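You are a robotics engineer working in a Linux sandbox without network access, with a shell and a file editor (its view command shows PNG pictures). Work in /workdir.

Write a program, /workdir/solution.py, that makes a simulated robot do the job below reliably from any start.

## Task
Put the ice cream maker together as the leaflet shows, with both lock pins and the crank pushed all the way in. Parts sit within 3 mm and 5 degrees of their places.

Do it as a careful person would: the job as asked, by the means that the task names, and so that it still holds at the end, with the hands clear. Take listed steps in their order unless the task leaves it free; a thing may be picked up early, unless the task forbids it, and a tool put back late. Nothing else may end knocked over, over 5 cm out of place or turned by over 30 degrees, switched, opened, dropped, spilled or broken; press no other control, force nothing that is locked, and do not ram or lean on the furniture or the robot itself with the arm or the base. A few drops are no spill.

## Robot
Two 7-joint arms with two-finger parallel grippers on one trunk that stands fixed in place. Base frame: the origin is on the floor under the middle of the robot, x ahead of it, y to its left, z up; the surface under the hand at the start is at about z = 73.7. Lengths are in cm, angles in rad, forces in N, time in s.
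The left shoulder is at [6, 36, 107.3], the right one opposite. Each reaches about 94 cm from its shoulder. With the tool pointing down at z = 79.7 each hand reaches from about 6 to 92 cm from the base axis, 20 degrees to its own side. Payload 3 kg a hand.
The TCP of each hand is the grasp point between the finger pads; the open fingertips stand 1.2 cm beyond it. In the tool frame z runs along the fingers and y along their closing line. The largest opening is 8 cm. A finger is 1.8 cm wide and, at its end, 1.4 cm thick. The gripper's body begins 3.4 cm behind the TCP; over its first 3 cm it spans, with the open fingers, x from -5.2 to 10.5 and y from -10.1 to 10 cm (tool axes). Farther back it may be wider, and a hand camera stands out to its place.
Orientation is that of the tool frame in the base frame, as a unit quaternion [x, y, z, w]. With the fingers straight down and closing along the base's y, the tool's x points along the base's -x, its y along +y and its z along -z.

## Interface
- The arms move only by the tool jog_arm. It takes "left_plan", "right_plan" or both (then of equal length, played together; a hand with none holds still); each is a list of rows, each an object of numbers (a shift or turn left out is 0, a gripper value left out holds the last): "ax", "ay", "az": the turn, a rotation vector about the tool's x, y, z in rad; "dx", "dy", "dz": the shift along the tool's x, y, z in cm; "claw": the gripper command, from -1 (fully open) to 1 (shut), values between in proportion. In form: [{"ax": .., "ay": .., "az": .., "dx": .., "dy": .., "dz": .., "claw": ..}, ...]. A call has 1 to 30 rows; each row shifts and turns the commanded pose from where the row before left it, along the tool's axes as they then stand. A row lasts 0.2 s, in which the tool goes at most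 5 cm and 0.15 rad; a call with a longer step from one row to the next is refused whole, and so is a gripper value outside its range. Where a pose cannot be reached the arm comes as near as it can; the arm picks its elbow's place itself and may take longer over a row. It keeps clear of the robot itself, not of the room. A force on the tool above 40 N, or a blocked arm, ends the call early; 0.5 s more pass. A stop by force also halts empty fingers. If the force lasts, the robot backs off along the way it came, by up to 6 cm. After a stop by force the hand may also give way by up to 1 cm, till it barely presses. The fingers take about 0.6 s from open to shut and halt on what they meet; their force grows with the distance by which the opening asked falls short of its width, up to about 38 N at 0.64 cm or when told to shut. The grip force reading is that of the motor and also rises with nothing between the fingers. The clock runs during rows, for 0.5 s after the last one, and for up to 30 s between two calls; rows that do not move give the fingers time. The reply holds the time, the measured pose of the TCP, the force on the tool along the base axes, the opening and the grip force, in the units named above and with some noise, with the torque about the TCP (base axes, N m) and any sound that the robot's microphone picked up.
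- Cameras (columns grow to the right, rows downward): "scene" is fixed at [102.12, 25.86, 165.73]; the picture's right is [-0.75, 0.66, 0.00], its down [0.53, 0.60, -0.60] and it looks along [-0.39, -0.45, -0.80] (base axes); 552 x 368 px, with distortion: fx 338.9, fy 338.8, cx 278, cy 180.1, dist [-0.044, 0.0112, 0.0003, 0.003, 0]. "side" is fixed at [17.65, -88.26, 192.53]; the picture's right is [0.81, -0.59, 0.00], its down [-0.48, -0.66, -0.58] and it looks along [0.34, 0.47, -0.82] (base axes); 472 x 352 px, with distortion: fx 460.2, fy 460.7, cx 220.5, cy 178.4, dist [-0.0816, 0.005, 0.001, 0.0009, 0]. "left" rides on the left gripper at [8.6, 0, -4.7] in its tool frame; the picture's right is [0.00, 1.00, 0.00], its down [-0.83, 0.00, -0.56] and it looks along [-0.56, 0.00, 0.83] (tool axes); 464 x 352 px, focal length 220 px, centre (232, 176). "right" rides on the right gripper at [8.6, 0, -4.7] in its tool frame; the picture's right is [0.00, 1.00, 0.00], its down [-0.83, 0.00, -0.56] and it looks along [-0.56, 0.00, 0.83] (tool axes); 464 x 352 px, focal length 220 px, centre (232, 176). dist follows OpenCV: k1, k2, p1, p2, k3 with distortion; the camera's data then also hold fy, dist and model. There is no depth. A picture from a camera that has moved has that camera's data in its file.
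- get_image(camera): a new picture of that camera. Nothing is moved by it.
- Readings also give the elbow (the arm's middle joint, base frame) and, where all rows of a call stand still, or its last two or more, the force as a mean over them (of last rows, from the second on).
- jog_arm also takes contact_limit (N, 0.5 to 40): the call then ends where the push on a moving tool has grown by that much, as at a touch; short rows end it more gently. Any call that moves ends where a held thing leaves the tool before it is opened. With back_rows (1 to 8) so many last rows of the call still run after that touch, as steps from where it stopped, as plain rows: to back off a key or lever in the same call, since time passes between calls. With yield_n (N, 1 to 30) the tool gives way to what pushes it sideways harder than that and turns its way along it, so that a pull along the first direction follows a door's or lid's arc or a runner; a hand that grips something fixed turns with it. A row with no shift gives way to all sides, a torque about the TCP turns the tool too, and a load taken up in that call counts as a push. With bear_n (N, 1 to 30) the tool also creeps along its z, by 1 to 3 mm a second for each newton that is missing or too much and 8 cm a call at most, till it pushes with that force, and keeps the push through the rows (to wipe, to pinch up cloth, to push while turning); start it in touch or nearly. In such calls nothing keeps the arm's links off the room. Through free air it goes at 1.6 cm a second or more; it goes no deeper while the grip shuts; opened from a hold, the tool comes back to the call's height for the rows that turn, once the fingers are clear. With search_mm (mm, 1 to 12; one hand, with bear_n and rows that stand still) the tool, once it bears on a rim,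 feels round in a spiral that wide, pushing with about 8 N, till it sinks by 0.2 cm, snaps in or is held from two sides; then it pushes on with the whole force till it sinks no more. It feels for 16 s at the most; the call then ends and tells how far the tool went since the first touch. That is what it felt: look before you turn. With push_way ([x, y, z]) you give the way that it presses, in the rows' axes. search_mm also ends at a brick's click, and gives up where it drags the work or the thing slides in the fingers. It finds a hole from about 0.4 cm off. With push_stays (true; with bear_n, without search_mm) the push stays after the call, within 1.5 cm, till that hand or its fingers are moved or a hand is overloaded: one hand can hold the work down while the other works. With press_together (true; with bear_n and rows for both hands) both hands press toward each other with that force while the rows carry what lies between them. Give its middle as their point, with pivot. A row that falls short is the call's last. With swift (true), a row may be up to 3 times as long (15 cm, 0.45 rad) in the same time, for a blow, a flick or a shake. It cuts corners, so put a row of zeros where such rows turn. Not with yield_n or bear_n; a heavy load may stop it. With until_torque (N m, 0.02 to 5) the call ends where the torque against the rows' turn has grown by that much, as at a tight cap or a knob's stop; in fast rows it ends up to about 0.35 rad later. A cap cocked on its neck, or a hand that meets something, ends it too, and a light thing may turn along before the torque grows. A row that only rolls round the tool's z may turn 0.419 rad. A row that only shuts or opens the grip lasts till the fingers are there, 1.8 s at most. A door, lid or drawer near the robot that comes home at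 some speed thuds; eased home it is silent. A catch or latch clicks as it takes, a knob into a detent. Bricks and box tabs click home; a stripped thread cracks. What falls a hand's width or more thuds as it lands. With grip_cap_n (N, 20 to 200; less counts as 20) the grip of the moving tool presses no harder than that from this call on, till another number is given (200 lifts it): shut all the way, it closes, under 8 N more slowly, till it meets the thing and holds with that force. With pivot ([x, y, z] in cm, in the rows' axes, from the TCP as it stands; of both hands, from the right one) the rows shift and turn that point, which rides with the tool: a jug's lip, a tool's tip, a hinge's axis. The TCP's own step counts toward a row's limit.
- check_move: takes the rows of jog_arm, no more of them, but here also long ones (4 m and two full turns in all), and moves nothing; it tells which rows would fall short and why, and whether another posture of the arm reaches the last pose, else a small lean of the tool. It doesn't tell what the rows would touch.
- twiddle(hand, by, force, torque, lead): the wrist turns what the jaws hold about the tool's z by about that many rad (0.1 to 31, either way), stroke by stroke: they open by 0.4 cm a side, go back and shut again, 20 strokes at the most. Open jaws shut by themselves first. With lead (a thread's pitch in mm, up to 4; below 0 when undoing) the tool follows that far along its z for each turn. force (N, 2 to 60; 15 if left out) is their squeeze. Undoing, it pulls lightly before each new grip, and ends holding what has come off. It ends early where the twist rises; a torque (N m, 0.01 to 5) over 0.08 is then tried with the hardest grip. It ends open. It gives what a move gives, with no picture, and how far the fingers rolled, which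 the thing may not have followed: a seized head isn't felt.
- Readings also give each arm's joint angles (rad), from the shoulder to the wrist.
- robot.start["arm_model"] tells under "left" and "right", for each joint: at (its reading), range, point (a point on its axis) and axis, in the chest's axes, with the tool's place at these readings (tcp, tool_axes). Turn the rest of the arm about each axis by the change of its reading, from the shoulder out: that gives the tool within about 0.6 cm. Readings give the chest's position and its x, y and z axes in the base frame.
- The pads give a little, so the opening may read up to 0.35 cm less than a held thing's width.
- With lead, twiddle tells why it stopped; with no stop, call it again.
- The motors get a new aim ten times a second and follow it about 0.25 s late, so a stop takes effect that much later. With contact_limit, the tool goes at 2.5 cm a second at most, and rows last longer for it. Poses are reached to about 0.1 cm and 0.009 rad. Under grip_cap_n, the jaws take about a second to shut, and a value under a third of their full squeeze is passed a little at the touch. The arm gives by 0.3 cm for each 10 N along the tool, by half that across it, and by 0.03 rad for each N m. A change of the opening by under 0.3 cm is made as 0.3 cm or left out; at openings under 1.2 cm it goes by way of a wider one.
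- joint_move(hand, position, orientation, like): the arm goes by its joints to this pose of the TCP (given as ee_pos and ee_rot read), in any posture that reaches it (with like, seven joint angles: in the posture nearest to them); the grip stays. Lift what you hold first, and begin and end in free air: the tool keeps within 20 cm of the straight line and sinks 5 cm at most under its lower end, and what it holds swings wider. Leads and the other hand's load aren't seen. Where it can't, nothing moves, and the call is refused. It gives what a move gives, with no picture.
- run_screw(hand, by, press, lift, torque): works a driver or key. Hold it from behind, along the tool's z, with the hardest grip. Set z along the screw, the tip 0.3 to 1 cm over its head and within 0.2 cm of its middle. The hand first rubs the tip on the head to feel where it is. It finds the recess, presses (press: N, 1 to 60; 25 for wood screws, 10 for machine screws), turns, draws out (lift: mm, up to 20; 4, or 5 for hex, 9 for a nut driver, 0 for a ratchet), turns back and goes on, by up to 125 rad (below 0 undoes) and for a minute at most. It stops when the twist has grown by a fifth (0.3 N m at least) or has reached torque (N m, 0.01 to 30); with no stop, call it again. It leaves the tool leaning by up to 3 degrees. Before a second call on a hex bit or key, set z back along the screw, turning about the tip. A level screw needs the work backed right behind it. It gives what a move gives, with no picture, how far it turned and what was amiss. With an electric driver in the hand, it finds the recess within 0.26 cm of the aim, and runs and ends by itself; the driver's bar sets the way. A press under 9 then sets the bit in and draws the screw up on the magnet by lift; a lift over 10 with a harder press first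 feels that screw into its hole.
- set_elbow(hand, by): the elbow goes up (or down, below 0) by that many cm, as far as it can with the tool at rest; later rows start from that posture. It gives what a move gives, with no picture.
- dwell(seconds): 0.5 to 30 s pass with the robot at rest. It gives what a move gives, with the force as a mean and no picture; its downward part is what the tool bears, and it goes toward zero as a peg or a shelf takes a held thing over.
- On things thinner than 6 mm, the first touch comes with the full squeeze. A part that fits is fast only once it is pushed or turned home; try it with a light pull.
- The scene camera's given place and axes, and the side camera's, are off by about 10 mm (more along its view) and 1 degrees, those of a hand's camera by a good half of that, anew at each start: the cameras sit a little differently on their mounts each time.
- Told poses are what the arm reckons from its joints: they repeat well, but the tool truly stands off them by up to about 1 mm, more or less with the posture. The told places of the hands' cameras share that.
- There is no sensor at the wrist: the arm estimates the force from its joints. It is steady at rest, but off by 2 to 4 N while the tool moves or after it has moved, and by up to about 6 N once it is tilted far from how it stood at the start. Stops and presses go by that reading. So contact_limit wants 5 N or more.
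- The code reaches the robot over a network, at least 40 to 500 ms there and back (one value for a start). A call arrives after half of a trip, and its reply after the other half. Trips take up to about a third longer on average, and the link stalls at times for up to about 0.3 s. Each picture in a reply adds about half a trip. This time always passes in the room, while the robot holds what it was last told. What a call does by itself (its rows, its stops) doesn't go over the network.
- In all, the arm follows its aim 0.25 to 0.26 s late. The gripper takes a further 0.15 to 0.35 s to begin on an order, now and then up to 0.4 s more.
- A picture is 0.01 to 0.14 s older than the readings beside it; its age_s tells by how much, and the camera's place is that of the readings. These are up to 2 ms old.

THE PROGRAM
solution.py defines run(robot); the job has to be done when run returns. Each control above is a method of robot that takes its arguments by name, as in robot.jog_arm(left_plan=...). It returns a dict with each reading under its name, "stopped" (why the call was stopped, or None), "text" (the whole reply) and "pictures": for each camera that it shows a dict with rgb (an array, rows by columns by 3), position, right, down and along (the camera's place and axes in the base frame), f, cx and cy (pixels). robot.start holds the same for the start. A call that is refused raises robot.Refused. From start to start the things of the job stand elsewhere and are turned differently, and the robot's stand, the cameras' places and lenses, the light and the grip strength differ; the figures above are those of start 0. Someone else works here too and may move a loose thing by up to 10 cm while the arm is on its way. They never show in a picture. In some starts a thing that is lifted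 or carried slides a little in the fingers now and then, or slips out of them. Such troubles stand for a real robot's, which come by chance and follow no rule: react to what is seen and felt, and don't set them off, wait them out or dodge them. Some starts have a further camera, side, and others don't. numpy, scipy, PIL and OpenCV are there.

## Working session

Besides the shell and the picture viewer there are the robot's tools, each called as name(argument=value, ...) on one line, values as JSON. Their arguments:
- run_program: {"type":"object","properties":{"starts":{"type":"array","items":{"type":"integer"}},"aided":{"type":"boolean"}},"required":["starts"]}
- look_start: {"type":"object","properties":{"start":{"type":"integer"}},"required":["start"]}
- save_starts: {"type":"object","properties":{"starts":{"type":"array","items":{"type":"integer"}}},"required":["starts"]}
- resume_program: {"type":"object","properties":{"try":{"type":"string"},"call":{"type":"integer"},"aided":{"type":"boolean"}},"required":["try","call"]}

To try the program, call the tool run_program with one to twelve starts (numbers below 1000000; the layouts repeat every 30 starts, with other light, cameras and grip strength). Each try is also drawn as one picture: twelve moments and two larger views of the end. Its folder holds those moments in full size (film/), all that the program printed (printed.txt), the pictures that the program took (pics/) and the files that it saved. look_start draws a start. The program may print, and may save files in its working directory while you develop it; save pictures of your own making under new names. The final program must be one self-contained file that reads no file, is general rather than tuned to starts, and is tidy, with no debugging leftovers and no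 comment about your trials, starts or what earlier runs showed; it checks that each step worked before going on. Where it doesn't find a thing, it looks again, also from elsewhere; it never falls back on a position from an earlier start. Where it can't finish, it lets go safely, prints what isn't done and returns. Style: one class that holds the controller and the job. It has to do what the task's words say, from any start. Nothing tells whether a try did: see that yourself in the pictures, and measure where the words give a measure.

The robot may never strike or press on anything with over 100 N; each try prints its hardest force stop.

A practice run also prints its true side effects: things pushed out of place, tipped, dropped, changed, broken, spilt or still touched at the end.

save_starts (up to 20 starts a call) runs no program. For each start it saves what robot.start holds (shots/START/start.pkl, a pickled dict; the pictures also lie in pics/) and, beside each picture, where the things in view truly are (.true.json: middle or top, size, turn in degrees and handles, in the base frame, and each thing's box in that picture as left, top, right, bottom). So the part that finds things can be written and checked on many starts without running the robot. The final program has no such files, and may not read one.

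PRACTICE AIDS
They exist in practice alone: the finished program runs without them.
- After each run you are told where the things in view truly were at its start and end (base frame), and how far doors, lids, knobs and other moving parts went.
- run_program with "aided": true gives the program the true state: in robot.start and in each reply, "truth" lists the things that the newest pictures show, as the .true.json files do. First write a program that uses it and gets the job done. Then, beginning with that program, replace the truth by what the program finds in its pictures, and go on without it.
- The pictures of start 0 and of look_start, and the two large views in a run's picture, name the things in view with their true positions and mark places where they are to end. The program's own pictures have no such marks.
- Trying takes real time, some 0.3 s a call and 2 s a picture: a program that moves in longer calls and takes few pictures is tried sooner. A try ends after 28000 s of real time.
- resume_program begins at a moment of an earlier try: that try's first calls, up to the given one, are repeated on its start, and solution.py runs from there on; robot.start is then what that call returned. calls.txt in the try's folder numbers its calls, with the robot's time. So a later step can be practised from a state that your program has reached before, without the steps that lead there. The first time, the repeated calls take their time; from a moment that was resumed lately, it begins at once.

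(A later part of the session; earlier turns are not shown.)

```bash
cd /workdir; sed -n 1,415p src/5_job.py
```

```text
class Assembler:
    """Drives the two arms and does the leaflet's steps. A RuntimeError tells of a mishap to recover from."""

    def __init__(self, robot):
        self.robot = robot
        self.readings = robot.start
        self.shoulders = {hand: np.add(robot.start["chest position"], robot.start["arm_model"][hand]["point"][0])
                          for hand in SIDE}
        self.corrections = dict.fromkeys(SIDE, SAME)  # each hand camera's true pose against its told one
        self.table = 74.0                             # the height of the top, roughly until it is measured
        self.poses = {}                               # where each thing was last seen or put
        self.clutter = np.zeros((0, 3))               # points of things without a model, such as the leaflet
        self.ground = np.zeros((0, 2))                # spots that are sure to lie on the table
        self.racks = np.zeros((0, 3))                 # where the trays have rests for parts
        self.held = None                              # the part in a hand, with its pose in the tool frame
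        self.backing = None                           # the pose of the hand that backs the tub
        self.missed_at = np.zeros(3)                  # where a thing was last not seen on the way to it
        self.drawn = []                               # trays that were drawn nearer, which may be done once
        self.done = []

    # ------------------------------------------------------------ moving

    def tool(self, hand):
        pose = shift(*self.readings[f"{hand}_ee_pos"])
        pose[:3, :3] = Rotation.from_quat(self.readings[f"{hand}_ee_rot"]).as_matrix()
        return pose

    def opening(self, hand):
        return self.readings[f"{hand}_grip_width"]

    def force(self, hand):
        return np.array(self.readings[f"{hand}_wrist_force"])

    def posture(self, hand, tools):
        """The tool's lean as a rotation vector, its yaw, its roll from the middle of its range, and the wrist."""
        axis, place = tools[..., :3, 2], tools[..., :3, 3]
        lean = unit(np.cross(axis, UP)) * np.arctan2(norm(axis[..., :2], axis=-1), -axis[..., 2])[..., None]
        middle = heading(np.moveaxis(place - self.shoulders[hand], -1, 0)) - 45 * SIDE[hand]
        roll = wrap(heading([tools[..., 1, 1] - tools[..., 0, 0], -tools[..., 1, 0] - tools[..., 0, 1]]) - middle)
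        flange = place - 20.7 * axis
        wrist = flange + 8.8 * unit(np.cross(np.cross(axis, self.shoulders[hand] - flange), axis))
        return lean, middle + roll, roll, wrist

    def line(self, hand, start, end, shares):
        """Poses on the straight way between two, rolling the way round that the wrist can go."""
        (lean, lean_end), (yaw, yaw_end), *_ = self.posture(hand, np.array([start, end]))
        return [shift(*(start + k * (end - start))[:3, 3]) @ turn(lean + k * (lean_end - lean))
                @ pointing(yaw + k * (yaw_end - yaw)) for k in shares]

    def rows(self, hand, path):
        steps = [inv(a) @ b for a, b in zip([self.tool(hand), *path], path)]
        return [dict(zip(("dx", "dy", "dz", "ax", "ay", "az"), map(float, [*s[:3, 3], *rotvec(s)]))) for s in steps]

    def play(self, hand, rows, **options):
        """Runs rows; tells whether a touch that was asked for ended them."""
        for first in range(0, len(rows), 30):
            self.readings = self.robot.jog_arm(**{f"{hand}_plan": rows[first:first + 30]}, **options)
            if self.held and self.opening(self.held.hand) < self.held.width / 2:
                raise RuntimeError(f"the {self.held.name} slipped out of the fingers")
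            if self.readings["stopped"]:
                if "contact_limit" in options:
                    return True
                raise RuntimeError(f"the {hand} arm was stopped: {self.readings['stopped']}")
        return False

    def move(self, hand, *targets, pace=4.5):
        """Goes through the targets in eased straight legs, at most pace cm a row."""
        path, start = [], self.tool(hand)
        for end in targets:
            lean, yaw, *_ = self.posture(hand, np.array([start, end]))
            swing = norm(lean[1] - lean[0]) + np.radians(abs(yaw[1] - yaw[0]))
            count = int(1.5 * max(norm((end - start)[:3, 3]) / pace, swing / 0.14)) + 1
            shares = np.arange(1, count + 1) / count
            path += self.line(hand, start, end, shares ** 2 * (3 - 2 * shares))
            start = end
        self.play(hand, self.rows(hand, path))
        if norm((self.tool(hand) - start)[:3, 3]) > 1.5:
            raise RuntimeError(f"the {hand} arm did not get where it should")

    def settle(self, hand, target):
        """Goes to a pose nearby and takes out the error of place that the joints' play leaves."""
        self.move(hand, target, pace=1)
        for _ in range(2):
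            error = (target - self.tool(hand))[:3, 3]
            if norm(error) > 0.07:
                self.play(hand, self.rows(hand, [shift(*error) @ self.tool(hand)]))

    def feel(self, hand, way, limit, pace=0.3):
        """Goes straight by the vector way till the push has grown by limit; tells whether it has."""
        count = int(norm(way) / pace) + 1
        path = [shift(*way * k / count) @ self.tool(hand) for k in range(1, count + 1)]
        return self.play(hand, self.rows(hand, path), contact_limit=limit)

    def creep(self, hand, target):
        """Goes to the place of a pose nearby, ever more slowly; tells whether it met something."""
        way = (target - self.tool(hand))[:3, 3]
        path = [shift(*way * (1 - k ** 2)) @ self.tool(hand) for k in np.linspace(0.93, 0, 15)]
        return self.play(hand, self.rows(hand, path), contact_limit=7)

    def feel_round(self, hand, way, force):
        """Bears along the direction way and circles, so that the held part sinks into a hole nearby."""
        self.readings = self.robot.jog_arm(**{f"{hand}_plan": [{"dz": 0.0}] * 10}, bear_n=force, search_mm=5,
                                           push_way=(way @ self.tool(hand)[:3, :3]).tolist())

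    def within_reach(self, hand, tool):
        """The pose, drawn in on its level if the arm is too short for it."""
        *level, rise = self.posture(hand, tool)[3] - self.shoulders[hand]
        spare = np.sqrt((ARM_LENGTH - 0.4) ** 2 - rise ** 2) - norm(level)
        return shift(*unit(np.array(level)) * min(0, spare)) @ tool

    def raised(self, hand, tool):
        """The pose, lifted till the hand and its load pass over all the parts."""
        points = [HAND_CORNERS, [1.5 * UP]]
        if self.held and self.held.hand == hand:
            points.append(transform(self.held.pose, SHAPES[kind_of(self.held.name)].cloud))
        lowest = transform(tool, np.concatenate(points))[:, 2].min()
        return self.within_reach(hand, shift(z=max(0, self.table + FREE_HEIGHT - lowest)) @ tool)

    def travel(self, hand, target):
        """Goes up, over and down to a pose; beside the other hand the tool does not turn."""
        way, end = [self.raised(hand, self.tool(hand))], self.raised(hand, target)
        leaving, nearing = (norm((pose - self.tool(OTHER[hand]))[:2, 3]) < 22 for pose in (way[0], end))
        if leaving:
            way.append(shift(y=22 * SIDE[hand]) @ way[0])
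        if nearing:
            way.append(shift(*(way[-1] - end)[:2, 3]) @ end)
        self.move(hand, *way, end, target, pace=3.5 if self.held else 4.8)

    def park(self, hand):
        """Takes a hand out of the other's way; a load stays over the table."""
        rest, loaded = shift(38, 42 * SIDE[hand], self.table + 38) @ DOWN, self.held and self.held.hand == hand
        if loaded:
            reach = (self.middle(TRAY[hand]) - self.shoulders[hand])[:2] + [0, 5 * SIDE[hand]]
            spot = self.shoulders[hand][:2] + unit(reach) * min(norm(reach), 68)
            rest = self.raised(hand, shift(*spot) @ pointing(self.posture(hand, self.tool(hand))[1]))
        if norm((self.tool(hand) - rest)[:3, 3]) > 3:
            self.travel(hand, rest)
            if not loaded:
                self.unwind(hand)

    def unwind(self, hand):
        """Takes out the twist that the upper arm gathers over many moves, before it runs a joint into its stop."""
        if abs(self.readings[f"{hand}_joint angles"][2]) > 0.4:
            with suppress(self.robot.Refused):
                self.readings = self.robot.joint_move(
                    hand=hand, position=self.readings[f"{hand}_ee_pos"], orientation=self.readings[f"{hand}_ee_rot"],
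                    like=self.robot.start[f"{hand}_joint angles"])

    def set_fingers(self, hand, opening):
        self.play(hand, [{"claw": float(np.clip(1 - opening / 4, -1, 1))}])

    # ------------------------------------------------------------ choosing poses

    def cloud(self, name, pose=None):
        return transform(self.poses[name] if pose is None else pose, SHAPES[kind_of(name)].cloud)

    def obstacles(self, *left_out):
        return np.concatenate([self.clutter] + [self.cloud(name) for name in self.poses if name not in left_out])

    def strain(self, hand, tools):
        """What each pose costs the arm in stretch, roll and lean; infinite beyond its reach."""
        lean, _, roll, wrist = self.posture(hand, np.array(tools))
        stretch = norm(wrist - self.shoulders[hand], axis=-1)
        cost = ((stretch - 63).clip(0) / 4) ** 3 + (roll / 115) ** 4 + (norm(lean, axis=-1) / 0.55) ** 2
        return np.where((stretch < ARM_LENGTH) & (abs(roll) < 152), cost, np.inf)

    def crowding(self, hand, tool, opening, others, own=np.zeros((0, 3))):
        """What a pose costs for want of room; infinite where hand or forearm would touch. The fingers may touch own."""
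        everything = np.concatenate([others, own])
        everything = everything[norm(everything - tool[:3, 3], axis=1) < 45]
        wrist = self.posture(hand, tool)[3]
        along = unit(self.shoulders[hand] - wrist)
        forearm = norm(everything - wrist - ((everything - wrist) @ along).clip(0)[:, None] * along, axis=1)
        near = transform(inv(tool), others[norm(others - tool[:3, 3], axis=1) < 10])
        near[:, 1] = abs(near[:, 1]) - opening / 2 - FINGER_FLARE * (-0.3 - near[:, 2]).clip(0)
        room = min(box_distance(HAND_BOXES, transform(inv(tool), everything)) - 0.3,
                   box_distance(FINGER_BOX, near) - 0.05,
                   transform(tool, HAND_CORNERS)[:, 2].min() - self.table - 0.9,
                   forearm.min(initial=99) - 7)
        return 0.6 / (room + 0.25) if room > 0 else np.inf

    def rate(self, hand, tools, *room):
        return np.array([cost + self.crowding(hand, tool, *room) if cost < np.inf else cost
                         for tool, cost in zip(tools, self.strain(hand, tools))])

    def reachable(self, hand, *targets):
        """Asks the arm whether it can travel to the first target and go on through the others."""
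        start, end = self.raised(hand, self.tool(hand)), self.raised(hand, targets[0])
        rows = self.rows(hand, self.line(hand, start, end, np.linspace(0.1, 1, 8)) + list(targets))
        return "fall short" not in self.robot.check_move(**{f"{hand}_plan": rows})["text"]

    def cheapest(self, hand, tools, costs):
        """The number of the cheapest pose, or row of poses, that the arm says it reaches, or None."""
        return next((i for i in np.argsort(costs)[:10]
                     if costs[i] < np.inf and self.reachable(hand, *np.reshape(tools[i], (-1, 4, 4)))), None)

    def brace_costs(self, name, tool):
        """What each way to back the tub costs while the hand that pushes stands at tool."""
        job = STEPS[name]
        others = np.concatenate([self.obstacles("tub", name), transform(tool, HAND_CLOUD)])
        return self.rate(OTHER[job.hand], self.poses["tub"] @ job.braces, 0, others, self.cloud("tub"))

    def seatings(self, name, hand, in_hand, width):
        """The poses that the part may take in the tub, the tool's pose for each, and its cost."""
        job, tub, others = STEPS[name], self.poses["tub"], self.obstacles(name)
        seats = [job.seat @ turn(job.way * np.radians(angle)) for angle in job.turns]
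        tools = tub @ seats @ inv(in_hand)
        costs = np.concatenate([self.rate(hand, [tool], width + 0.8, others, self.cloud(name, tub @ seat))
                                for seat, tool in zip(seats, tools)])
        if name == "frame":
            # The wrong way round, the brackets only hold the frame for a new grip.
            costs[1] += FETCH - 10
        if job.braces:
            costs += [self.brace_costs(name, tool).min() if cost < np.inf and hand == job.hand else np.inf
                      for tool, cost in zip(tools, costs)]
        return seats, tools, costs

    def seat_costs(self, name, hand):
        """What each grip costs at the seat, or as a fetch if it does not serve there; least for the step's hand."""
        costs = [min(FETCH, grip.cost + self.seatings(name, hand, inv(grip.pose), grip.width)[2].min())
                 if grip.cost < FETCH else grip.cost for grip in GRIPS[kind_of(name)]]
        return np.array(costs) + 3 * (hand != STEPS[name].hand)

    def grip_costs(self, name, hand, pose, more=np.zeros((0, 3))):
        """What each grip costs on a part at a pose; infinite where a fingertip would go under what the part lies on."""
        others, own, costs = np.concatenate([self.obstacles(name), more]), self.cloud(name, pose), []
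        for grip in GRIPS[kind_of(name)]:
            tool = pose @ grip.pose
            lowest = tool[2, 3] - abs(tool[2, :3]) @ (0.9, grip.opening / 2 + 1.3, 1.2)
            costs.extend(self.rate(hand, [tool], grip.opening, others, own)
                         if lowest > min(own[:, 2].min(), self.table + TRAY_FLOOR) - 0.25 else [np.inf])
        return np.array(costs)

    def retake_costs(self, name, hand, places, costs):
        """Adds to the cost of each place that of taking the part on from there; only the likely ones are worked out."""
        onward, totals = self.seat_costs(name, hand), costs + 60
        holds = np.array([grip.pose for grip in GRIPS[kind_of(name)]])
        least = [(self.strain(hand, place @ holds) + onward).min() for place in places]
        for i in np.argsort(costs + least)[:25]:
            totals[i] = costs[i] + min(60, (self.grip_costs(name, hand, places[i]) + onward).min())
        return totals

    def choose_grip(self, name):
        """The hand and the grip that serve best both where the part lies and at its seat, or None."""
        choices, pose = GRIPS[kind_of(name)], self.poses[name]
        costs = {hand: self.grip_costs(name, hand, pose) + self.seat_costs(name, hand) for hand in SIDE}
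        for hand in sorted(SIDE, key=lambda hand: costs[hand].min()):
            self.park(OTHER[hand])
            best = self.cheapest(hand, [pose @ grip.pose for grip in choices], costs[hand])
            if best is not None:
                return hand, choices[best]
        return None

    def free_places(self):
        """Poses within reach in which the held part can lie on a tray or between the trays, clear of everything."""
        name, dice = self.held.name, np.random.default_rng(0)
        taken, racks = cKDTree(self.obstacles(name)), cKDTree(self.racks[:, :2])
        spots = dice.uniform(self.ground.min(0), self.ground.max(0), (2000, 2))
        spots = spots[(inside(self.ground, spots) > 5) & (norm(spots - self.poses["tub"][:2, 3], axis=1) > 12)]
        on_tray = np.any([inside(self.cloud(tray), spots) > 0 for tray in TRAY.values()], axis=0)
        lies = np.array([rz(yaw) @ rest for yaw in range(0, 360, 20) for rest, _ in RESTS[kind_of(name)]])
        for spot in np.c_[spots, self.table + TRAY_FLOOR * on_tray]:
            poses = shift(*spot) @ rz(dice.uniform(0, 20)) @ lies
            for pose in poses[self.strain(self.held.hand, poses @ inv(self.held.pose)) < np.inf]:
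                points = self.cloud(name, pose)[::3]
                if (racks.query(points[:, :2])[0].min() > 2.5 and taken.query(points)[0].min() > 1.5
                        and inside(self.ground, points).min() > 1):
                    yield pose

    # ------------------------------------------------------------ looking

    def picture(self, hand):
        picture = self.robot.get_image(camera=hand)["pictures"][hand]
        return make_view(picture, self.tool(hand), self.opening(hand), self.corrections[hand])

    def middle(self, name):
        return transform(self.poses[name], SHAPES[kind_of(name)].middle)

    def screens(self, *left_out):
        """The triangles of the parts that stand about and may hide others."""
        return [transform(pose, SHAPES[kind_of(name)].triangles) for name, pose in self.poses.items()
                if name not in (*left_out, *TRAY.values(), self.held and self.held.name)]

    def look_at(self, hand, point, distance=26):
        """Two pictures of a point from the left and the right of the arm's line to it."""
        self.park(OTHER[hand])
        views, bearing = [], heading(point - self.shoulders[hand])
        for aside in (-25, 25):
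            tools = [self.raised(hand, looking(point, bearing + aside, slant, distance * farther))
                     for slant, farther in ((25, 1), (35, 1), (42, 1.15), (48, 1.4), (55, 1.8))]
            self.travel(hand, tools[np.argmin(self.strain(hand, tools) + np.arange(5))])
            views.append(self.picture(hand))
        return views

    def refit(self, name, views, spread, starts=None, sure=False):
        """Fits a thing from its last pose or from given ones, and keeps the result if the views confirm it."""
        shape, screens = SHAPES[kind_of(name)], self.screens(name)
        if name == "tub":
            spread = (*spread[:3], 0, 0, spread[5])
            if "frame" in self.done:
                shape, screens = SHAPES["framed tub"], self.screens("tub", "frame")
        fits = []
        for start in [self.poses[name]] if starts is None else starts:
            middle = transform(start, shape.middle)
            coarse = [shrunk(view, shape.grain * view.f / norm(view.pose[:3, 3] - middle)) for view in views]
            fits.append(fit(shape, start, coarse, shift(*middle), spread, screens, 7 if len(views) < 3 else 5))
        pose, share = max(fits, key=lambda result: result[1], default=(None, 0))
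        confirmed = share > SURE[kind_of(name)] * (1 if sure else 0.8)
        if confirmed:
            self.place(name, pose)
        return confirmed

    def confirm(self, name, views, spread):
        """Refits a thing on the way to it. If it is missed again where it has since been found, the views are poor."""
        if not self.refit(name, views, spread) and norm(self.middle(name) - self.missed_at) > 0.7:
            self.missed_at = self.middle(name)
            raise RuntimeError(f"the {name} is no longer where it was")

    def place(self, name, pose):
        """Notes a thing's pose; the tub stands level, and what sits in it goes with it."""
        if name == "tub":
            pose = shift(*transform(pose, 12 * UP) - 12 * UP) @ rz(heading(pose[:, 0]))
            for part in self.riders():
                self.poses[part] = pose @ inv(self.poses["tub"]) @ self.poses[part]
        self.poses[name] = pose

    def riders(self):
        return [name for name in STEPS if name in self.poses and self.seat_error(name)[1] < 1.5]

    def seat_guesses(self, name):
        """Poses that a part may have in its seat or on its way in."""
        job = STEPS[name]
        angles = {"dasher": range(0, 90, 15), "frame": HALVES, "crank": range(0, 360, 6)}.get(name, [0])
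        return [self.poses["tub"] @ job.seat @ shift(*-job.way * short) @ turn(job.way * np.radians(angle))
                for short, angle in product(np.linspace(0, 0.85 * job.run, 6) if job.braces else [0], angles)]

    def seek(self, name, views, low=(35, -80), high=(105, 80), sure=False):
        """Searches a patch of the table for a thing; one that was seen before may have fallen over or into its seat."""
        kind = kind_of(name)
        floor = self.table + (0 if kind in ("tub", "tray") else 0.45)
        rivals = [other for other in self.poses if other != name and (kind_of(other) == "tray") == (kind == "tray")]
        taken = cKDTree(np.concatenate([np.zeros((1, 3)), *map(self.cloud, rivals)]))
        starts = [pose for rest, period in RESTS[kind][:None if name in self.poses else 1]
                  for pose in search(SHAPES[kind], shift(z=floor) @ rest, period, views, low, high, 6)
                  if np.mean(taken.query(self.cloud(name, pose))[0] < 0.8) < 0.4
                  and not ("tub" in rivals and norm((pose - self.poses["tub"])[:2, 3]) < 7.5)]
        if name in STEPS and name in self.poses:
            starts += self.seat_guesses(name)
        return self.refit(name, views, (0.5, 0.5, 0.5, 4, 4, 5), starts, sure)

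    def face_label(self, views, before):
        """Turns the tub's pose end for end if its label, or else its pose before, speaks for that."""
        tub = self.poses["tub"]
        evidence = sum(label_evidence(view, tub) - label_evidence(view, tub @ rz(180)) for view in views)
        if evidence + 2 * tub[:3, 0] @ before[:3, 0] < 0:
            self.place("tub", tub @ rz(180))

    def locate(self, name, hand):
        """Looks for a thing where it was, then around there, then all over the table."""
        before, spread = self.poses[name], (0.5, 0.5, 0.25, 3, 3, 4)
        views = self.look_at(hand, self.middle(name), 30 if name == "tub" else 25)
        if self.refit(name, views, spread, sure=True):
            return
        if not self.seek(name, views, self.middle(name)[:2] - 15, self.middle(name)[:2] + 15, sure=True):
            for eye, place in (("left", "tray 1"), ("left", "tub"), ("right", "tub"), ("right", "tray 2")):
                views += self.look_at(eye, self.middle(place), 42)
            if not self.seek(name, views):
                raise RuntimeError(f"the {name} is nowhere to be seen")
        if name == "tub":
            self.face_label(views, before)
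        if not self.refit(name, self.look_at(hand, self.middle(name)), spread, sure=name in self.riders()):
            raise RuntimeError(f"a closer look does not confirm the {name}")

    def survey(self):
        """Calibrates both hand cameras on a round of views, and finds the table and all things in them."""
        views, spots = [], []
        for hand, side in SIDE.items():
            self.park(OTHER[hand])
            self.set_fingers(hand, 8)
            own = []
            for x, y, yaw, slant, distance, roll in ((66, 48, 15, 25, 46, 0), (70, 26, 50, 40, 48, -10),
                                                     (68, 24, -10, 10, 41, 0), (68, 14, -45, 17, 43, 65),
                                                     (72, 14, -75, 42, 50, 10), (74, 14, -15, 52, 47, -15),
                                                     (74, 2, -20, 36, 48, 15)):
                self.travel(hand, looking((x, y * side, self.table), yaw * side, slant, distance, roll * side))
                own.append(self.picture(hand))
            self.corrections[hand], seen = calibrate(own)
            for view in own:
                view.pose = view.told @ self.corrections[hand]
            views += own
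            spots.extend(seen)
        spots, levels = np.array(spots), self.table + np.arange(-5, 5, 0.05)
        votes = sum(np.exp(-((spots[:, 2:] - levels - floor) / 0.2) ** 2).sum(0) for floor in (0, TRAY_FLOOR))
        self.table = levels[votes.argmax()]
        for name in ("tub", "tray 1", "tray 2", "can", "dasher", "cover", "gear", "frame", "crank", "pin 1", "pin 2"):
            if not self.seek(name, views, sure=True):
                for hand, side in SIDE.items():
                    views += self.look_at(hand, np.array([72, 32 * side, self.table]), 40)
                if not self.seek(name, views):
                    raise RuntimeError(f"the {name} is nowhere to be seen")
            self.table = self.poses["tub"][2, 3]
        self.face_label(views, 0 * SAME)
        if self.poses["tray 1"][1, 3] < self.poses["tray 2"][1, 3]:
            self.poses["tray 1"], self.poses["tray 2"] = self.poses["tray 2"], self.poses["tray 1"]
        self.ground = np.concatenate([self.cloud(tray) for tray in TRAY.values()])[:, :2]
        self.racks = np.concatenate([self.cloud(name) for name in ("dasher", "pin 1", "pin 2", "crank")])
        spots = spots[abs(spots[:, 2] - self.table - 20) < 17]
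        spots = spots[cKDTree(self.obstacles("tray 1", "tray 2")).query(spots)[0] > 6]
        spots = spots[cKDTree(spots).query(spots, [12])[0][:, 0] < 3]
        if len(spots) > 1:
            groups = fclusterdata(spots, 7, "distance")
            self.clutter = spots[groups == np.bincount(groups).argmax()]
```

```bash
cd /workdir; sed -n 490,930p src/5_job.py
```

```text
    def slide_tub(self, goal):
        """Slides and turns the tub toward a pose, as far as one hold goes; tells whether there was a hold."""
        def way(grip, part):
            tub = self.poses["tub"]
            angle = wrap(heading(goal[:, 0]) - heading(tub[:, 0])) * part
            return [shift(*k * (goal - tub)[:2, 3]) @ tub @ rz(k * angle) @ grip.pose for k in np.linspace(0, 1, 7)]

        riders, options = self.riders(), []
        own, others, bystanders = self.cloud("tub"), self.obstacles("tub"), self.obstacles("tub", *riders)
        holds = [] if "frame" in riders else GRIPS["tub"]
        if riders:
            holds = holds + GRIPS["pinned bracket" if "pin 2" in riders else "bracket"]
        for hand, grip, part in product(SIDE, holds, (1, 0.5, 0)):
            tools = way(grip, part)
            cost = self.strain(hand, tools).max() + 20 * (1 - part) + grip.pose[2, 3]
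            if cost < np.inf:
                cost += max(self.crowding(hand, tools[0], grip.opening, others, own),
                            *(self.crowding(hand, tool, grip.opening, bystanders) for tool in tools))
                options.append((cost, hand, grip, part))
        for cost, hand, grip, part in sorted(options, key=lambda option: option[0])[:12]:
            self.park(OTHER[hand])
            if cost < np.inf and self.reachable(hand, *way(grip, part)):
                break
        else:
            return False
        self.take_hold("tub", hand, grip)
        tools = way(grip, part)
        path = [pose for a, b in zip(tools, tools[1:]) for pose in self.line(hand, a, b, np.linspace(0.2, 1, 5))]
        try:
            self.play(hand, self.rows(hand, path))
        finally:
            self.place("tub", self.tool(hand) @ inv(grip.pose))
            self.set_fingers(hand, grip.opening)
        self.locate("tub", hand)
        return True

    def arrange_tub(self):
        """Brings the tub to where both hands reach all that is left to do."""
        for _ in range(4):
            goal = self.choose_station()
            now, then = self.station_costs(np.array([self.poses["tub"], goal]))
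            if now.max() < then.max() + (4 if self.done else 2) or not self.slide_tub(goal):
                return

    # ------------------------------------------------------------ handling parts

    def take_hold(self, name, hand, grip, stand_off=5):
        """Comes near, makes sure that the thing is still there, and shuts the fingers on it."""
        self.set_fingers(hand, grip.opening)
        self.travel(hand, self.raised(hand, self.poses[name] @ grip.pose @ shift(z=-stand_off)))
        for approach in (self.move, self.settle):
            self.confirm(name, [self.picture(hand)], (0.4, 0.4, 0.08, 0.5, 0.5, 3))
            tool = self.poses[name] @ grip.pose
            approach(hand, tool @ shift(z=-4))
        if self.creep(hand, tool):
            if norm((tool - self.tool(hand))[:3, 3]) > 0.5:
                tips = [(0, side * (grip.opening / 2 + 0.7), 1.2) for side in (1, -1)]
                self.clutter = np.concatenate([self.clutter, transform(self.tool(hand), tips)])
                raise RuntimeError(f"the fingers met something on the way to the {name}")
            self.move(hand, self.tool(hand) @ shift(z=-0.15))
        self.set_fingers(hand, 0)
        excess = self.opening(hand) - grip.width
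        if not -0.2 - 0.15 * grip.width < excess < 0.4 + 0.15 * grip.width:
            self.set_fingers(hand, grip.opening)
            raise RuntimeError(f"the fingers did not get the {name}")
        return SimpleNamespace(name=name, hand=hand, pose=inv(self.tool(hand)) @ self.poses[name], share=0.6,
                               width=self.opening(hand), gap=grip.width, mishaps=0,
                               fetched=grip.cost >= FETCH or excess > 0.35)

    def load_of(self, tray):
        return [name for name in STEPS if inside(self.cloud(tray), self.middle(name)) > 0]

    def draw_tray(self, hand):
        """Draws a hand's tray a little nearer by its rim."""
        tray = TRAY[hand]
        self.park(OTHER[hand])
        tools = [self.poses[tray] @ grip.pose for grip in GRIPS["tray"]]
        best = self.cheapest(hand, tools, self.grip_costs(tray, hand, self.poses[tray]))
        if best is None:
            return
        self.take_hold(tray, hand, GRIPS["tray"][best])
        self.drawn.append(tray)
        pull = shift(*4 * unit((self.shoulders[hand] - self.middle(tray))[:2]))
        self.racks[inside(self.cloud(tray), self.racks) > 0] += pull[:3, 3]
        for name in (*self.load_of(tray), tray):
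            self.poses[name] = pull @ self.poses[name]
        try:
            self.move(hand, pull @ self.tool(hand), pace=0.3)
        finally:
            self.set_fingers(hand, GRIPS["tray"][best].opening)

    def pick(self, name):
        """Lifts a part; where neither hand reaches it, its tray is drawn nearer."""
        choice = self.choose_grip(name)
        if not choice:
            for hand, tray in TRAY.items():
                if name in self.load_of(tray) and tray not in self.drawn:
                    self.draw_tray(hand)
            raise RuntimeError(f"no hand could get at the {name}")
        hand, grip = choice
        self.held = self.take_hold(name, hand, grip)
        self.move(hand, shift(z=3) @ self.tool(hand), pace=1)
        self.move(hand, self.raised(hand, self.tool(hand)), pace=3.5)
        self.see_held()

    def release(self, back=0 * UP):
        """Opens the fingers a little and draws them off the part."""
        held, self.held = self.held, None
        self.poses[held.name] = self.tool(held.hand) @ held.pose
        self.set_fingers(held.hand, held.width + 1.0)
        self.move(held.hand, self.within_reach(held.hand, shift(*back) @ self.tool(held.hand) @ shift(z=-4)), pace=1.5)

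    def set_down(self):
        """Puts the held part on the free spot from which it is best taken anew, or else back where it was."""
        name, hand, in_hand = self.held.name, self.held.hand, self.held.pose
        self.park(OTHER[hand])
        places = np.array([self.poses[name], *islice(self.free_places(), 1500 * (name != "dasher"))])
        tools = places @ inv(in_hand)
        costs = self.rate(hand, tools, self.held.width + 1, self.obstacles(name)) + 100 * (np.arange(len(places)) == 0)
        costs = np.min([self.retake_costs(name, taker, places, costs) for taker in SIDE], axis=0)
        best = self.cheapest(hand, tools, costs)
        if best is None:
            self.held.fetched = False
            raise RuntimeError(f"there is no place to put the {name} down")
        self.travel(hand, shift(z=5) @ tools[best])
        self.see_held()
        self.settle(hand, shift(z=5) @ places[best] @ inv(self.held.pose))
        self.feel(hand, -6.5 * UP, 7, 0.25)
        self.release()
        self.poses[name] = places[best]

    def hand_over(self):
        """Lets the other hand take the held part by a grip that serves at the seat; tells whether there was one."""
        name, giver, taker = self.held.name, self.held.hand, OTHER[self.held.hand]
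        spot = shift(*self.poses["tub"][:3, 3] + [0, 0, 36])
        offers = [spot @ rz(-SIDE[giver] * way) @ pointing(0, lean) @ rz(roll)
                  for way, lean, roll in product((45, 70, 95), (45, 65), range(0, 360, 45))]
        onward = self.seat_costs(name, taker)
        onward[onward >= FETCH] = np.inf
        takes = [self.grip_costs(name, taker, offer @ self.held.pose, transform(offer, HAND_CLOUD)) + onward
                 for offer in offers]
        self.park(taker)
        best = self.cheapest(giver, offers, self.strain(giver, offers) + np.min(takes, axis=1))
        if best is None:
            return False
        self.travel(giver, offers[best])
        self.see_held()
        origin, self.poses[name] = self.poses[name], self.tool(giver) @ self.held.pose
        try:
            held = self.take_hold(name, taker, GRIPS[kind_of(name)][takes[best].argmin()], 12)
            self.release()
        finally:
            self.poses[name] = origin
        self.held = held
        self.park(giver)
        self.see_held()
        return True

    # ------------------------------------------------------------ fitting parts

    def aim(self, name, seat):
        """Measures the part and the tub in the same pictures, and lines the part up just short of its way in."""
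        job, hand = STEPS[name], self.held.hand

        def ready(back):
            return self.poses["tub"] @ shift(*-job.way * (job.run + back)) @ seat @ inv(self.held.pose)

        views = []
        for aside in (-4, 4):
            tool = shift(z=4) @ ready(1.5) @ shift(y=aside)
            tools = [shift(*nearer * unit((self.shoulders[hand] - tool[:3, 3])[:2])) @ tool for nearer in (0, 3, 6)]
            tool = tools[np.argmin(self.strain(hand, tools) + [0, 3, 6])]
            (self.move if views else self.travel)(hand, tool)
            views.append(self.see_held())
        self.confirm("tub", views, (0.4, 0.4, 0.1, 0.2, 0.2, 3))
        self.move(hand, ready(0.8), pace=2)
        self.see_held()
        self.settle(hand, ready(0.5))

    def way_in(self, name):
        return self.poses["tub"][:3, :3] @ STEPS[name].way

    def short_by(self, name):
        """How far the held part still has to go to its seat."""
        job = STEPS[name]
        return (job.seat - inv(self.poses["tub"]) @ self.tool(self.held.hand) @ self.held.pose)[:3, 3] @ job.way

    def lower_in(self, name, seat):
        """Lowers the held part till it rests on its seat, and lets go."""
        hand = self.held.hand
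        self.aim(name, seat)
        if self.short_by(name) < 6 or not self.feel(hand, -UP * (self.short_by(name) - 2.5), 8, 0.5):
            self.settle(hand, self.poses["tub"] @ shift(z=self.short_by(name)) @ seat @ inv(self.held.pose))
            if not self.feel(hand, -UP * (self.short_by(name) + 0.8), 9, 0.2):
                raise RuntimeError(f"the {name} meets no seat")
        if self.short_by(name) > 0.3:
            self.feel_round(hand, -UP, 12)
        if self.short_by(name) > 1.0:
            raise RuntimeError(f"the {name} does not go in")
        self.release()

    def brace(self, name, pushing):
        """Sets the other hand's fingertips behind the tub, in line with a push by the tool at the pose pushing."""
        job = STEPS[name]
        hand = OTHER[job.hand]
        self.park(job.hand)
        best = self.cheapest(hand, self.poses["tub"] @ job.braces, self.brace_costs(name, pushing))
        if best is None:
            raise RuntimeError("the other hand cannot get behind the tub")
        self.set_fingers(hand, 0)
        self.travel(hand, self.poses["tub"] @ shift(*job.way * 1.5 + 3 * UP) @ job.braces[best])
        self.confirm("tub", [self.picture(hand)], (0.3, 0.3, 0.05, 0, 0, 2))
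        self.move(hand, self.poses["tub"] @ shift(*job.way) @ job.braces[best], pace=2)
        self.backing = self.poses["tub"] @ job.braces[best]
        self.settle(hand, self.backing)

    def push_home(self, name, end):
        """Pushes in stages to the tool's place end, on till the stop is felt, and eases off again."""
        hand, other = STEPS[name].hand, OTHER[STEPS[name].hand]
        way = self.way_in(name)
        for stages in range(int(norm(end - self.tool(hand)[:3, 3]) / 1.8) + 1, 0, -1):
            # Both arms yield to the fit's drag; unless that is made up for, the tub leans and the part binds.
            self.play(other, self.rows(other, [shift(*(self.backing - self.tool(other))[:2, 3]) @ self.tool(other)]))
            rest = (end - self.tool(hand)[:3, 3]) * [1, 1, 0]
            if self.feel(hand, rest - way * (rest @ way) * (1 - 1 / stages), 20, 0.15):
                break
        else:
            self.feel(hand, way * 3, 12, 0.12)
        back = np.clip(GIVE * (self.force(other) - self.force(hand)) @ way / 2, 0, 1.5)
        self.move(hand, shift(*-way * back) @ self.tool(hand), pace=0.4)

    def unbrace(self, name):
        hand = OTHER[STEPS[name].hand]
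        self.move(hand, shift(*self.way_in(name) * 1.5) @ self.tool(hand), pace=0.6)

    def start_in(self, name):
        """Gets the held part's tip into its hole. A tight fit feels like a rim; only a harder push tells them apart."""
        job, held, hand = STEPS[name], self.held, self.held.hand
        way, start, share = self.way_in(name), self.tool(hand), held.share
        blocked = self.feel(hand, way * (1.6 + GIVE * 0.7 * job.force), 0.7 * job.force, 0.1)
        if blocked:
            self.feel_round(hand, way, job.force)
            # Both hands give way at a stop, which leaves the tub leaning.
            depth = (self.tool(hand) - start - self.tool(OTHER[hand]) + self.backing)[:3, 3] @ way - 0.4
            self.settle(hand, shift(*depth * way) @ start)
            self.move(OTHER[hand], self.backing, pace=0.5)
            blocked = depth < 1.4 and self.feel(hand, way * (1.6 - depth + GIVE * job.force), job.force, 0.1)
        self.see_held()
        askew = between((self.tool(hand) @ held.pose)[:3, :3] @ job.way, way) > 12 or held.share < 0.5 * share
        if blocked or askew or self.short_by(name) > job.run - 0.8:
            held.fetched = askew
            self.move(hand, shift(*-way) @ start, pace=0.5)
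            raise RuntimeError(f"the {name} missed its hole")

    def push_in(self, name, seat):
        """Pushes the held part to its stop against the other hand, and lets go."""
        self.brace(name, self.poses["tub"] @ seat @ inv(self.held.pose))
        self.aim(name, seat)
        end = self.tool(self.held.hand)[:3, 3] + self.way_in(name) * self.short_by(name)
        self.start_in(name)
        self.push_home(name, end)
        self.unbrace(name)
        self.release(-self.way_in(name))

    def press_in(self, name):
        """Pushes a pin or the crank that sticks out, with the shut fingertips."""
        job, short = STEPS[name], self.seat_error(name)[0]
        tools = self.poses["tub"] @ job.seat @ job.presses
        best = self.cheapest(job.hand, tools, self.rate(job.hand, tools, 0, self.obstacles(name), self.cloud(name)))
        if best is None:
            raise RuntimeError(f"the hand cannot get at the {name}")
        self.brace(name, tools[best])
        self.set_fingers(job.hand, 0)
        start = self.poses["tub"] @ shift(*-job.way * (short + 1)) @ job.seat @ job.presses[best]
        self.travel(job.hand, start)
        self.push_home(name, start[:3, 3] + self.way_in(name) * (short + 1))
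        self.move(job.hand, start, pace=0.6)
        self.unbrace(name)

    def seat_error(self, name):
        """How far a part stands short of its seat and beside it, and by what angle it is off."""
        job = STEPS[name]
        pose = inv(job.seat) @ inv(self.poses["tub"]) @ self.poses[name]
        centre = job.way * (SHAPES[kind_of(name)].middle @ job.way)
        gap = centre - transform(pose, centre)
        angle = np.degrees(norm(rotvec(pose))) if name == "frame" else between(pose[:3, :3] @ job.way, job.way)
        return gap @ job.way, norm(np.cross(gap, job.way)), angle

    def is_seated(self, name):
        short, beside, angle = self.seat_error(name)
        return -0.6 < short < (0.35 if STEPS[name].braces else 0.45) and beside < 0.5 and angle < 5

    def inspect(self, name, hand):
        """Looks at the tub and the part just put there; tells whether it sits in its seat."""
        job = STEPS[name]
        views = self.look_at(hand, transform(self.poses["tub"], job.seat[:3, 3] * [0.5, 0.5, 0] + 13 * UP), 22)
        if not self.refit("tub", views, (0.5, 0.5, 0.1, 0, 0, 4)):
            raise RuntimeError("the tub is no longer where it was")
        starts = [self.poses[name], *self.seat_guesses(name)]
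        return self.refit(name, views, (0.3, 0.3, 0.3, 2, 2, 3), starts) and self.is_seated(name)

    def crank_angle(self):
        return np.degrees(rotvec(inv(self.poses["tub"] @ STEPS["crank"].seat) @ self.poses["crank"])[0])

    def turn_crank(self, first, last):
        """Turns the crank by its handle from one angle to another; the hand leans along with it."""
        job = STEPS["crank"]
        hand, others = job.hand, self.obstacles("crank")
        cranks = np.array([self.poses["tub"] @ job.seat @ rx(angle) for angle in np.linspace(first, last, 14)])
        strokes = [cranks @ shift(z=-7.5) @ rx(-(first + last) / 2) @ hold for hold in HANDLE_HOLDS]
        costs = sum(self.rate(hand, [tools[k] for tools in strokes], 4, others, self.cloud("crank", cranks[k]))
                    for k in (0, -1))
        best = self.cheapest(hand, strokes, costs)
        if best is None:
            raise RuntimeError("the hand cannot get at the crank's handle")
        tool, *path = strokes[best]
        self.set_fingers(hand, 4)
        self.travel(hand, tool @ shift(z=-4))
        self.settle(hand, tool @ shift(z=-3))
        if self.creep(hand, tool):
            raise RuntimeError("the fingers met something on the way to the handle")
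        self.set_fingers(hand, 0)
        try:
            self.play(hand, self.rows(hand, path))
            self.poses["crank"] = cranks[-1]
        finally:
            self.set_fingers(hand, 5)
            self.move(hand, self.tool(hand) @ shift(z=-5), pace=1.5)

    def hang_crank(self):
        """Turns the crank till it hangs as the leaflet shows it; tells whether it does and still sits home."""
        for _ in range(3):
            angle = self.crank_angle()
            if abs(angle) < 2.5:
                break
            # Pads and wrist give a little, so the hand goes past the bottom.
            stops = np.linspace(angle, -2 * np.sign(angle), int(abs(angle) / 40) + 2)
            for first, last in zip(stops, stops[1:]):
                self.turn_crank(first, last)
            if not self.inspect("crank", STEPS["crank"].hand):
                return False
        return abs(self.crank_angle()) < 3.5

    # ------------------------------------------------------------ the job

    def recover(self):
        """Notes a part that was lost or is badly held, and takes both hands away."""
        held, self.readings = self.held, self.robot.dwell(seconds=1)
        if held and self.opening(held.hand) < 0.15:
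            self.poses[held.name], self.held = shift(*self.tool(held.hand)[:2, 3], self.table + TRAY_FLOOR), None
        elif held:
            held.mishaps += 1
            if held.mishaps == 2 or held.share < 0.15 or self.opening(held.hand) < held.width / 2:
                held.width, held.fetched = self.opening(held.hand), True
        for hand in SIDE:
            self.move(hand, self.raised(hand, self.tool(hand)), pace=2)
        for hand in SIDE:
            self.park(hand)

    def choose_seat(self):
        """The pose in the tub that the held part is best brought to, or None if it has to be taken anew."""
        held = self.held
        self.park(OTHER[held.hand])
        seats, tools, costs = self.seatings(held.name, held.hand, held.pose, held.width)
        best = None if held.fetched else self.cheapest(held.hand, [(tool @ shift(z=-4), tool) for tool in tools], costs)
        return None if best is None else seats[best]

    def attempt(self, name):
        """Takes a part a stage further; tells whether it then sits in its seat."""
        job = STEPS[name]
        if not self.held:
            self.arrange_tub()
            self.locate(name, job.hand)
            if job.braces and name in self.riders():
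                self.press_in(name)
                return self.inspect(name, job.hand)
            if self.is_seated(name):
                return True
            self.pick(name)
        seat = self.choose_seat()
        lay_flat = name in ("dasher", "frame") and between(self.poses[name][:3, 2], UP) > 45
        if seat is None and lay_flat and self.hand_over():
            seat = self.choose_seat()
        if seat is None:
            self.set_down()
            return False
        hand = self.held.hand
        (self.push_in if job.braces else self.lower_in)(name, seat)
        return self.inspect(name, hand)

    def install(self, name):
        """Works on a step till the cameras show it done."""
        for retry in range(8):
            try:
                if retry:
                    self.recover()
                    self.locate("tub", OTHER[self.held.hand] if self.held else STEPS[name].hand)
                if self.attempt(name) and (name != "crank" or self.hang_crank()):
                    self.done.append(name)
                    return
            except (RuntimeError, self.robot.Refused) as mishap:
                print(f"{name}: {mishap}")
        raise RuntimeError(f"the {name} could not be fitted")

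    def withdraw(self):
        """Puts down what is still held, at the worst anywhere on its tray, and takes both hands away."""
        for retry in range(3):
            try:
                self.recover()
                if self.held and retry:
                    self.park(self.held.hand)
                    self.feel(self.held.hand, -FREE_HEIGHT * UP, 7, 0.5)
                    self.release()
                elif self.held:
                    self.set_down()
                for hand in SIDE:
                    self.park(hand)
                return
            except (RuntimeError, self.robot.Refused) as mishap:
                print(f"withdrawing: {mishap}")

    def run(self):
        try:
            self.survey()
            for name in STEPS:
                self.install(name)
        except (RuntimeError, self.robot.Refused) as mishap:
            print(f"Stopped: {mishap}. Not done: {', '.join(name for name in STEPS if name not in self.done)}")
        finally:
            self.withdraw()


def run(robot):
    Assembler(robot).run()
```

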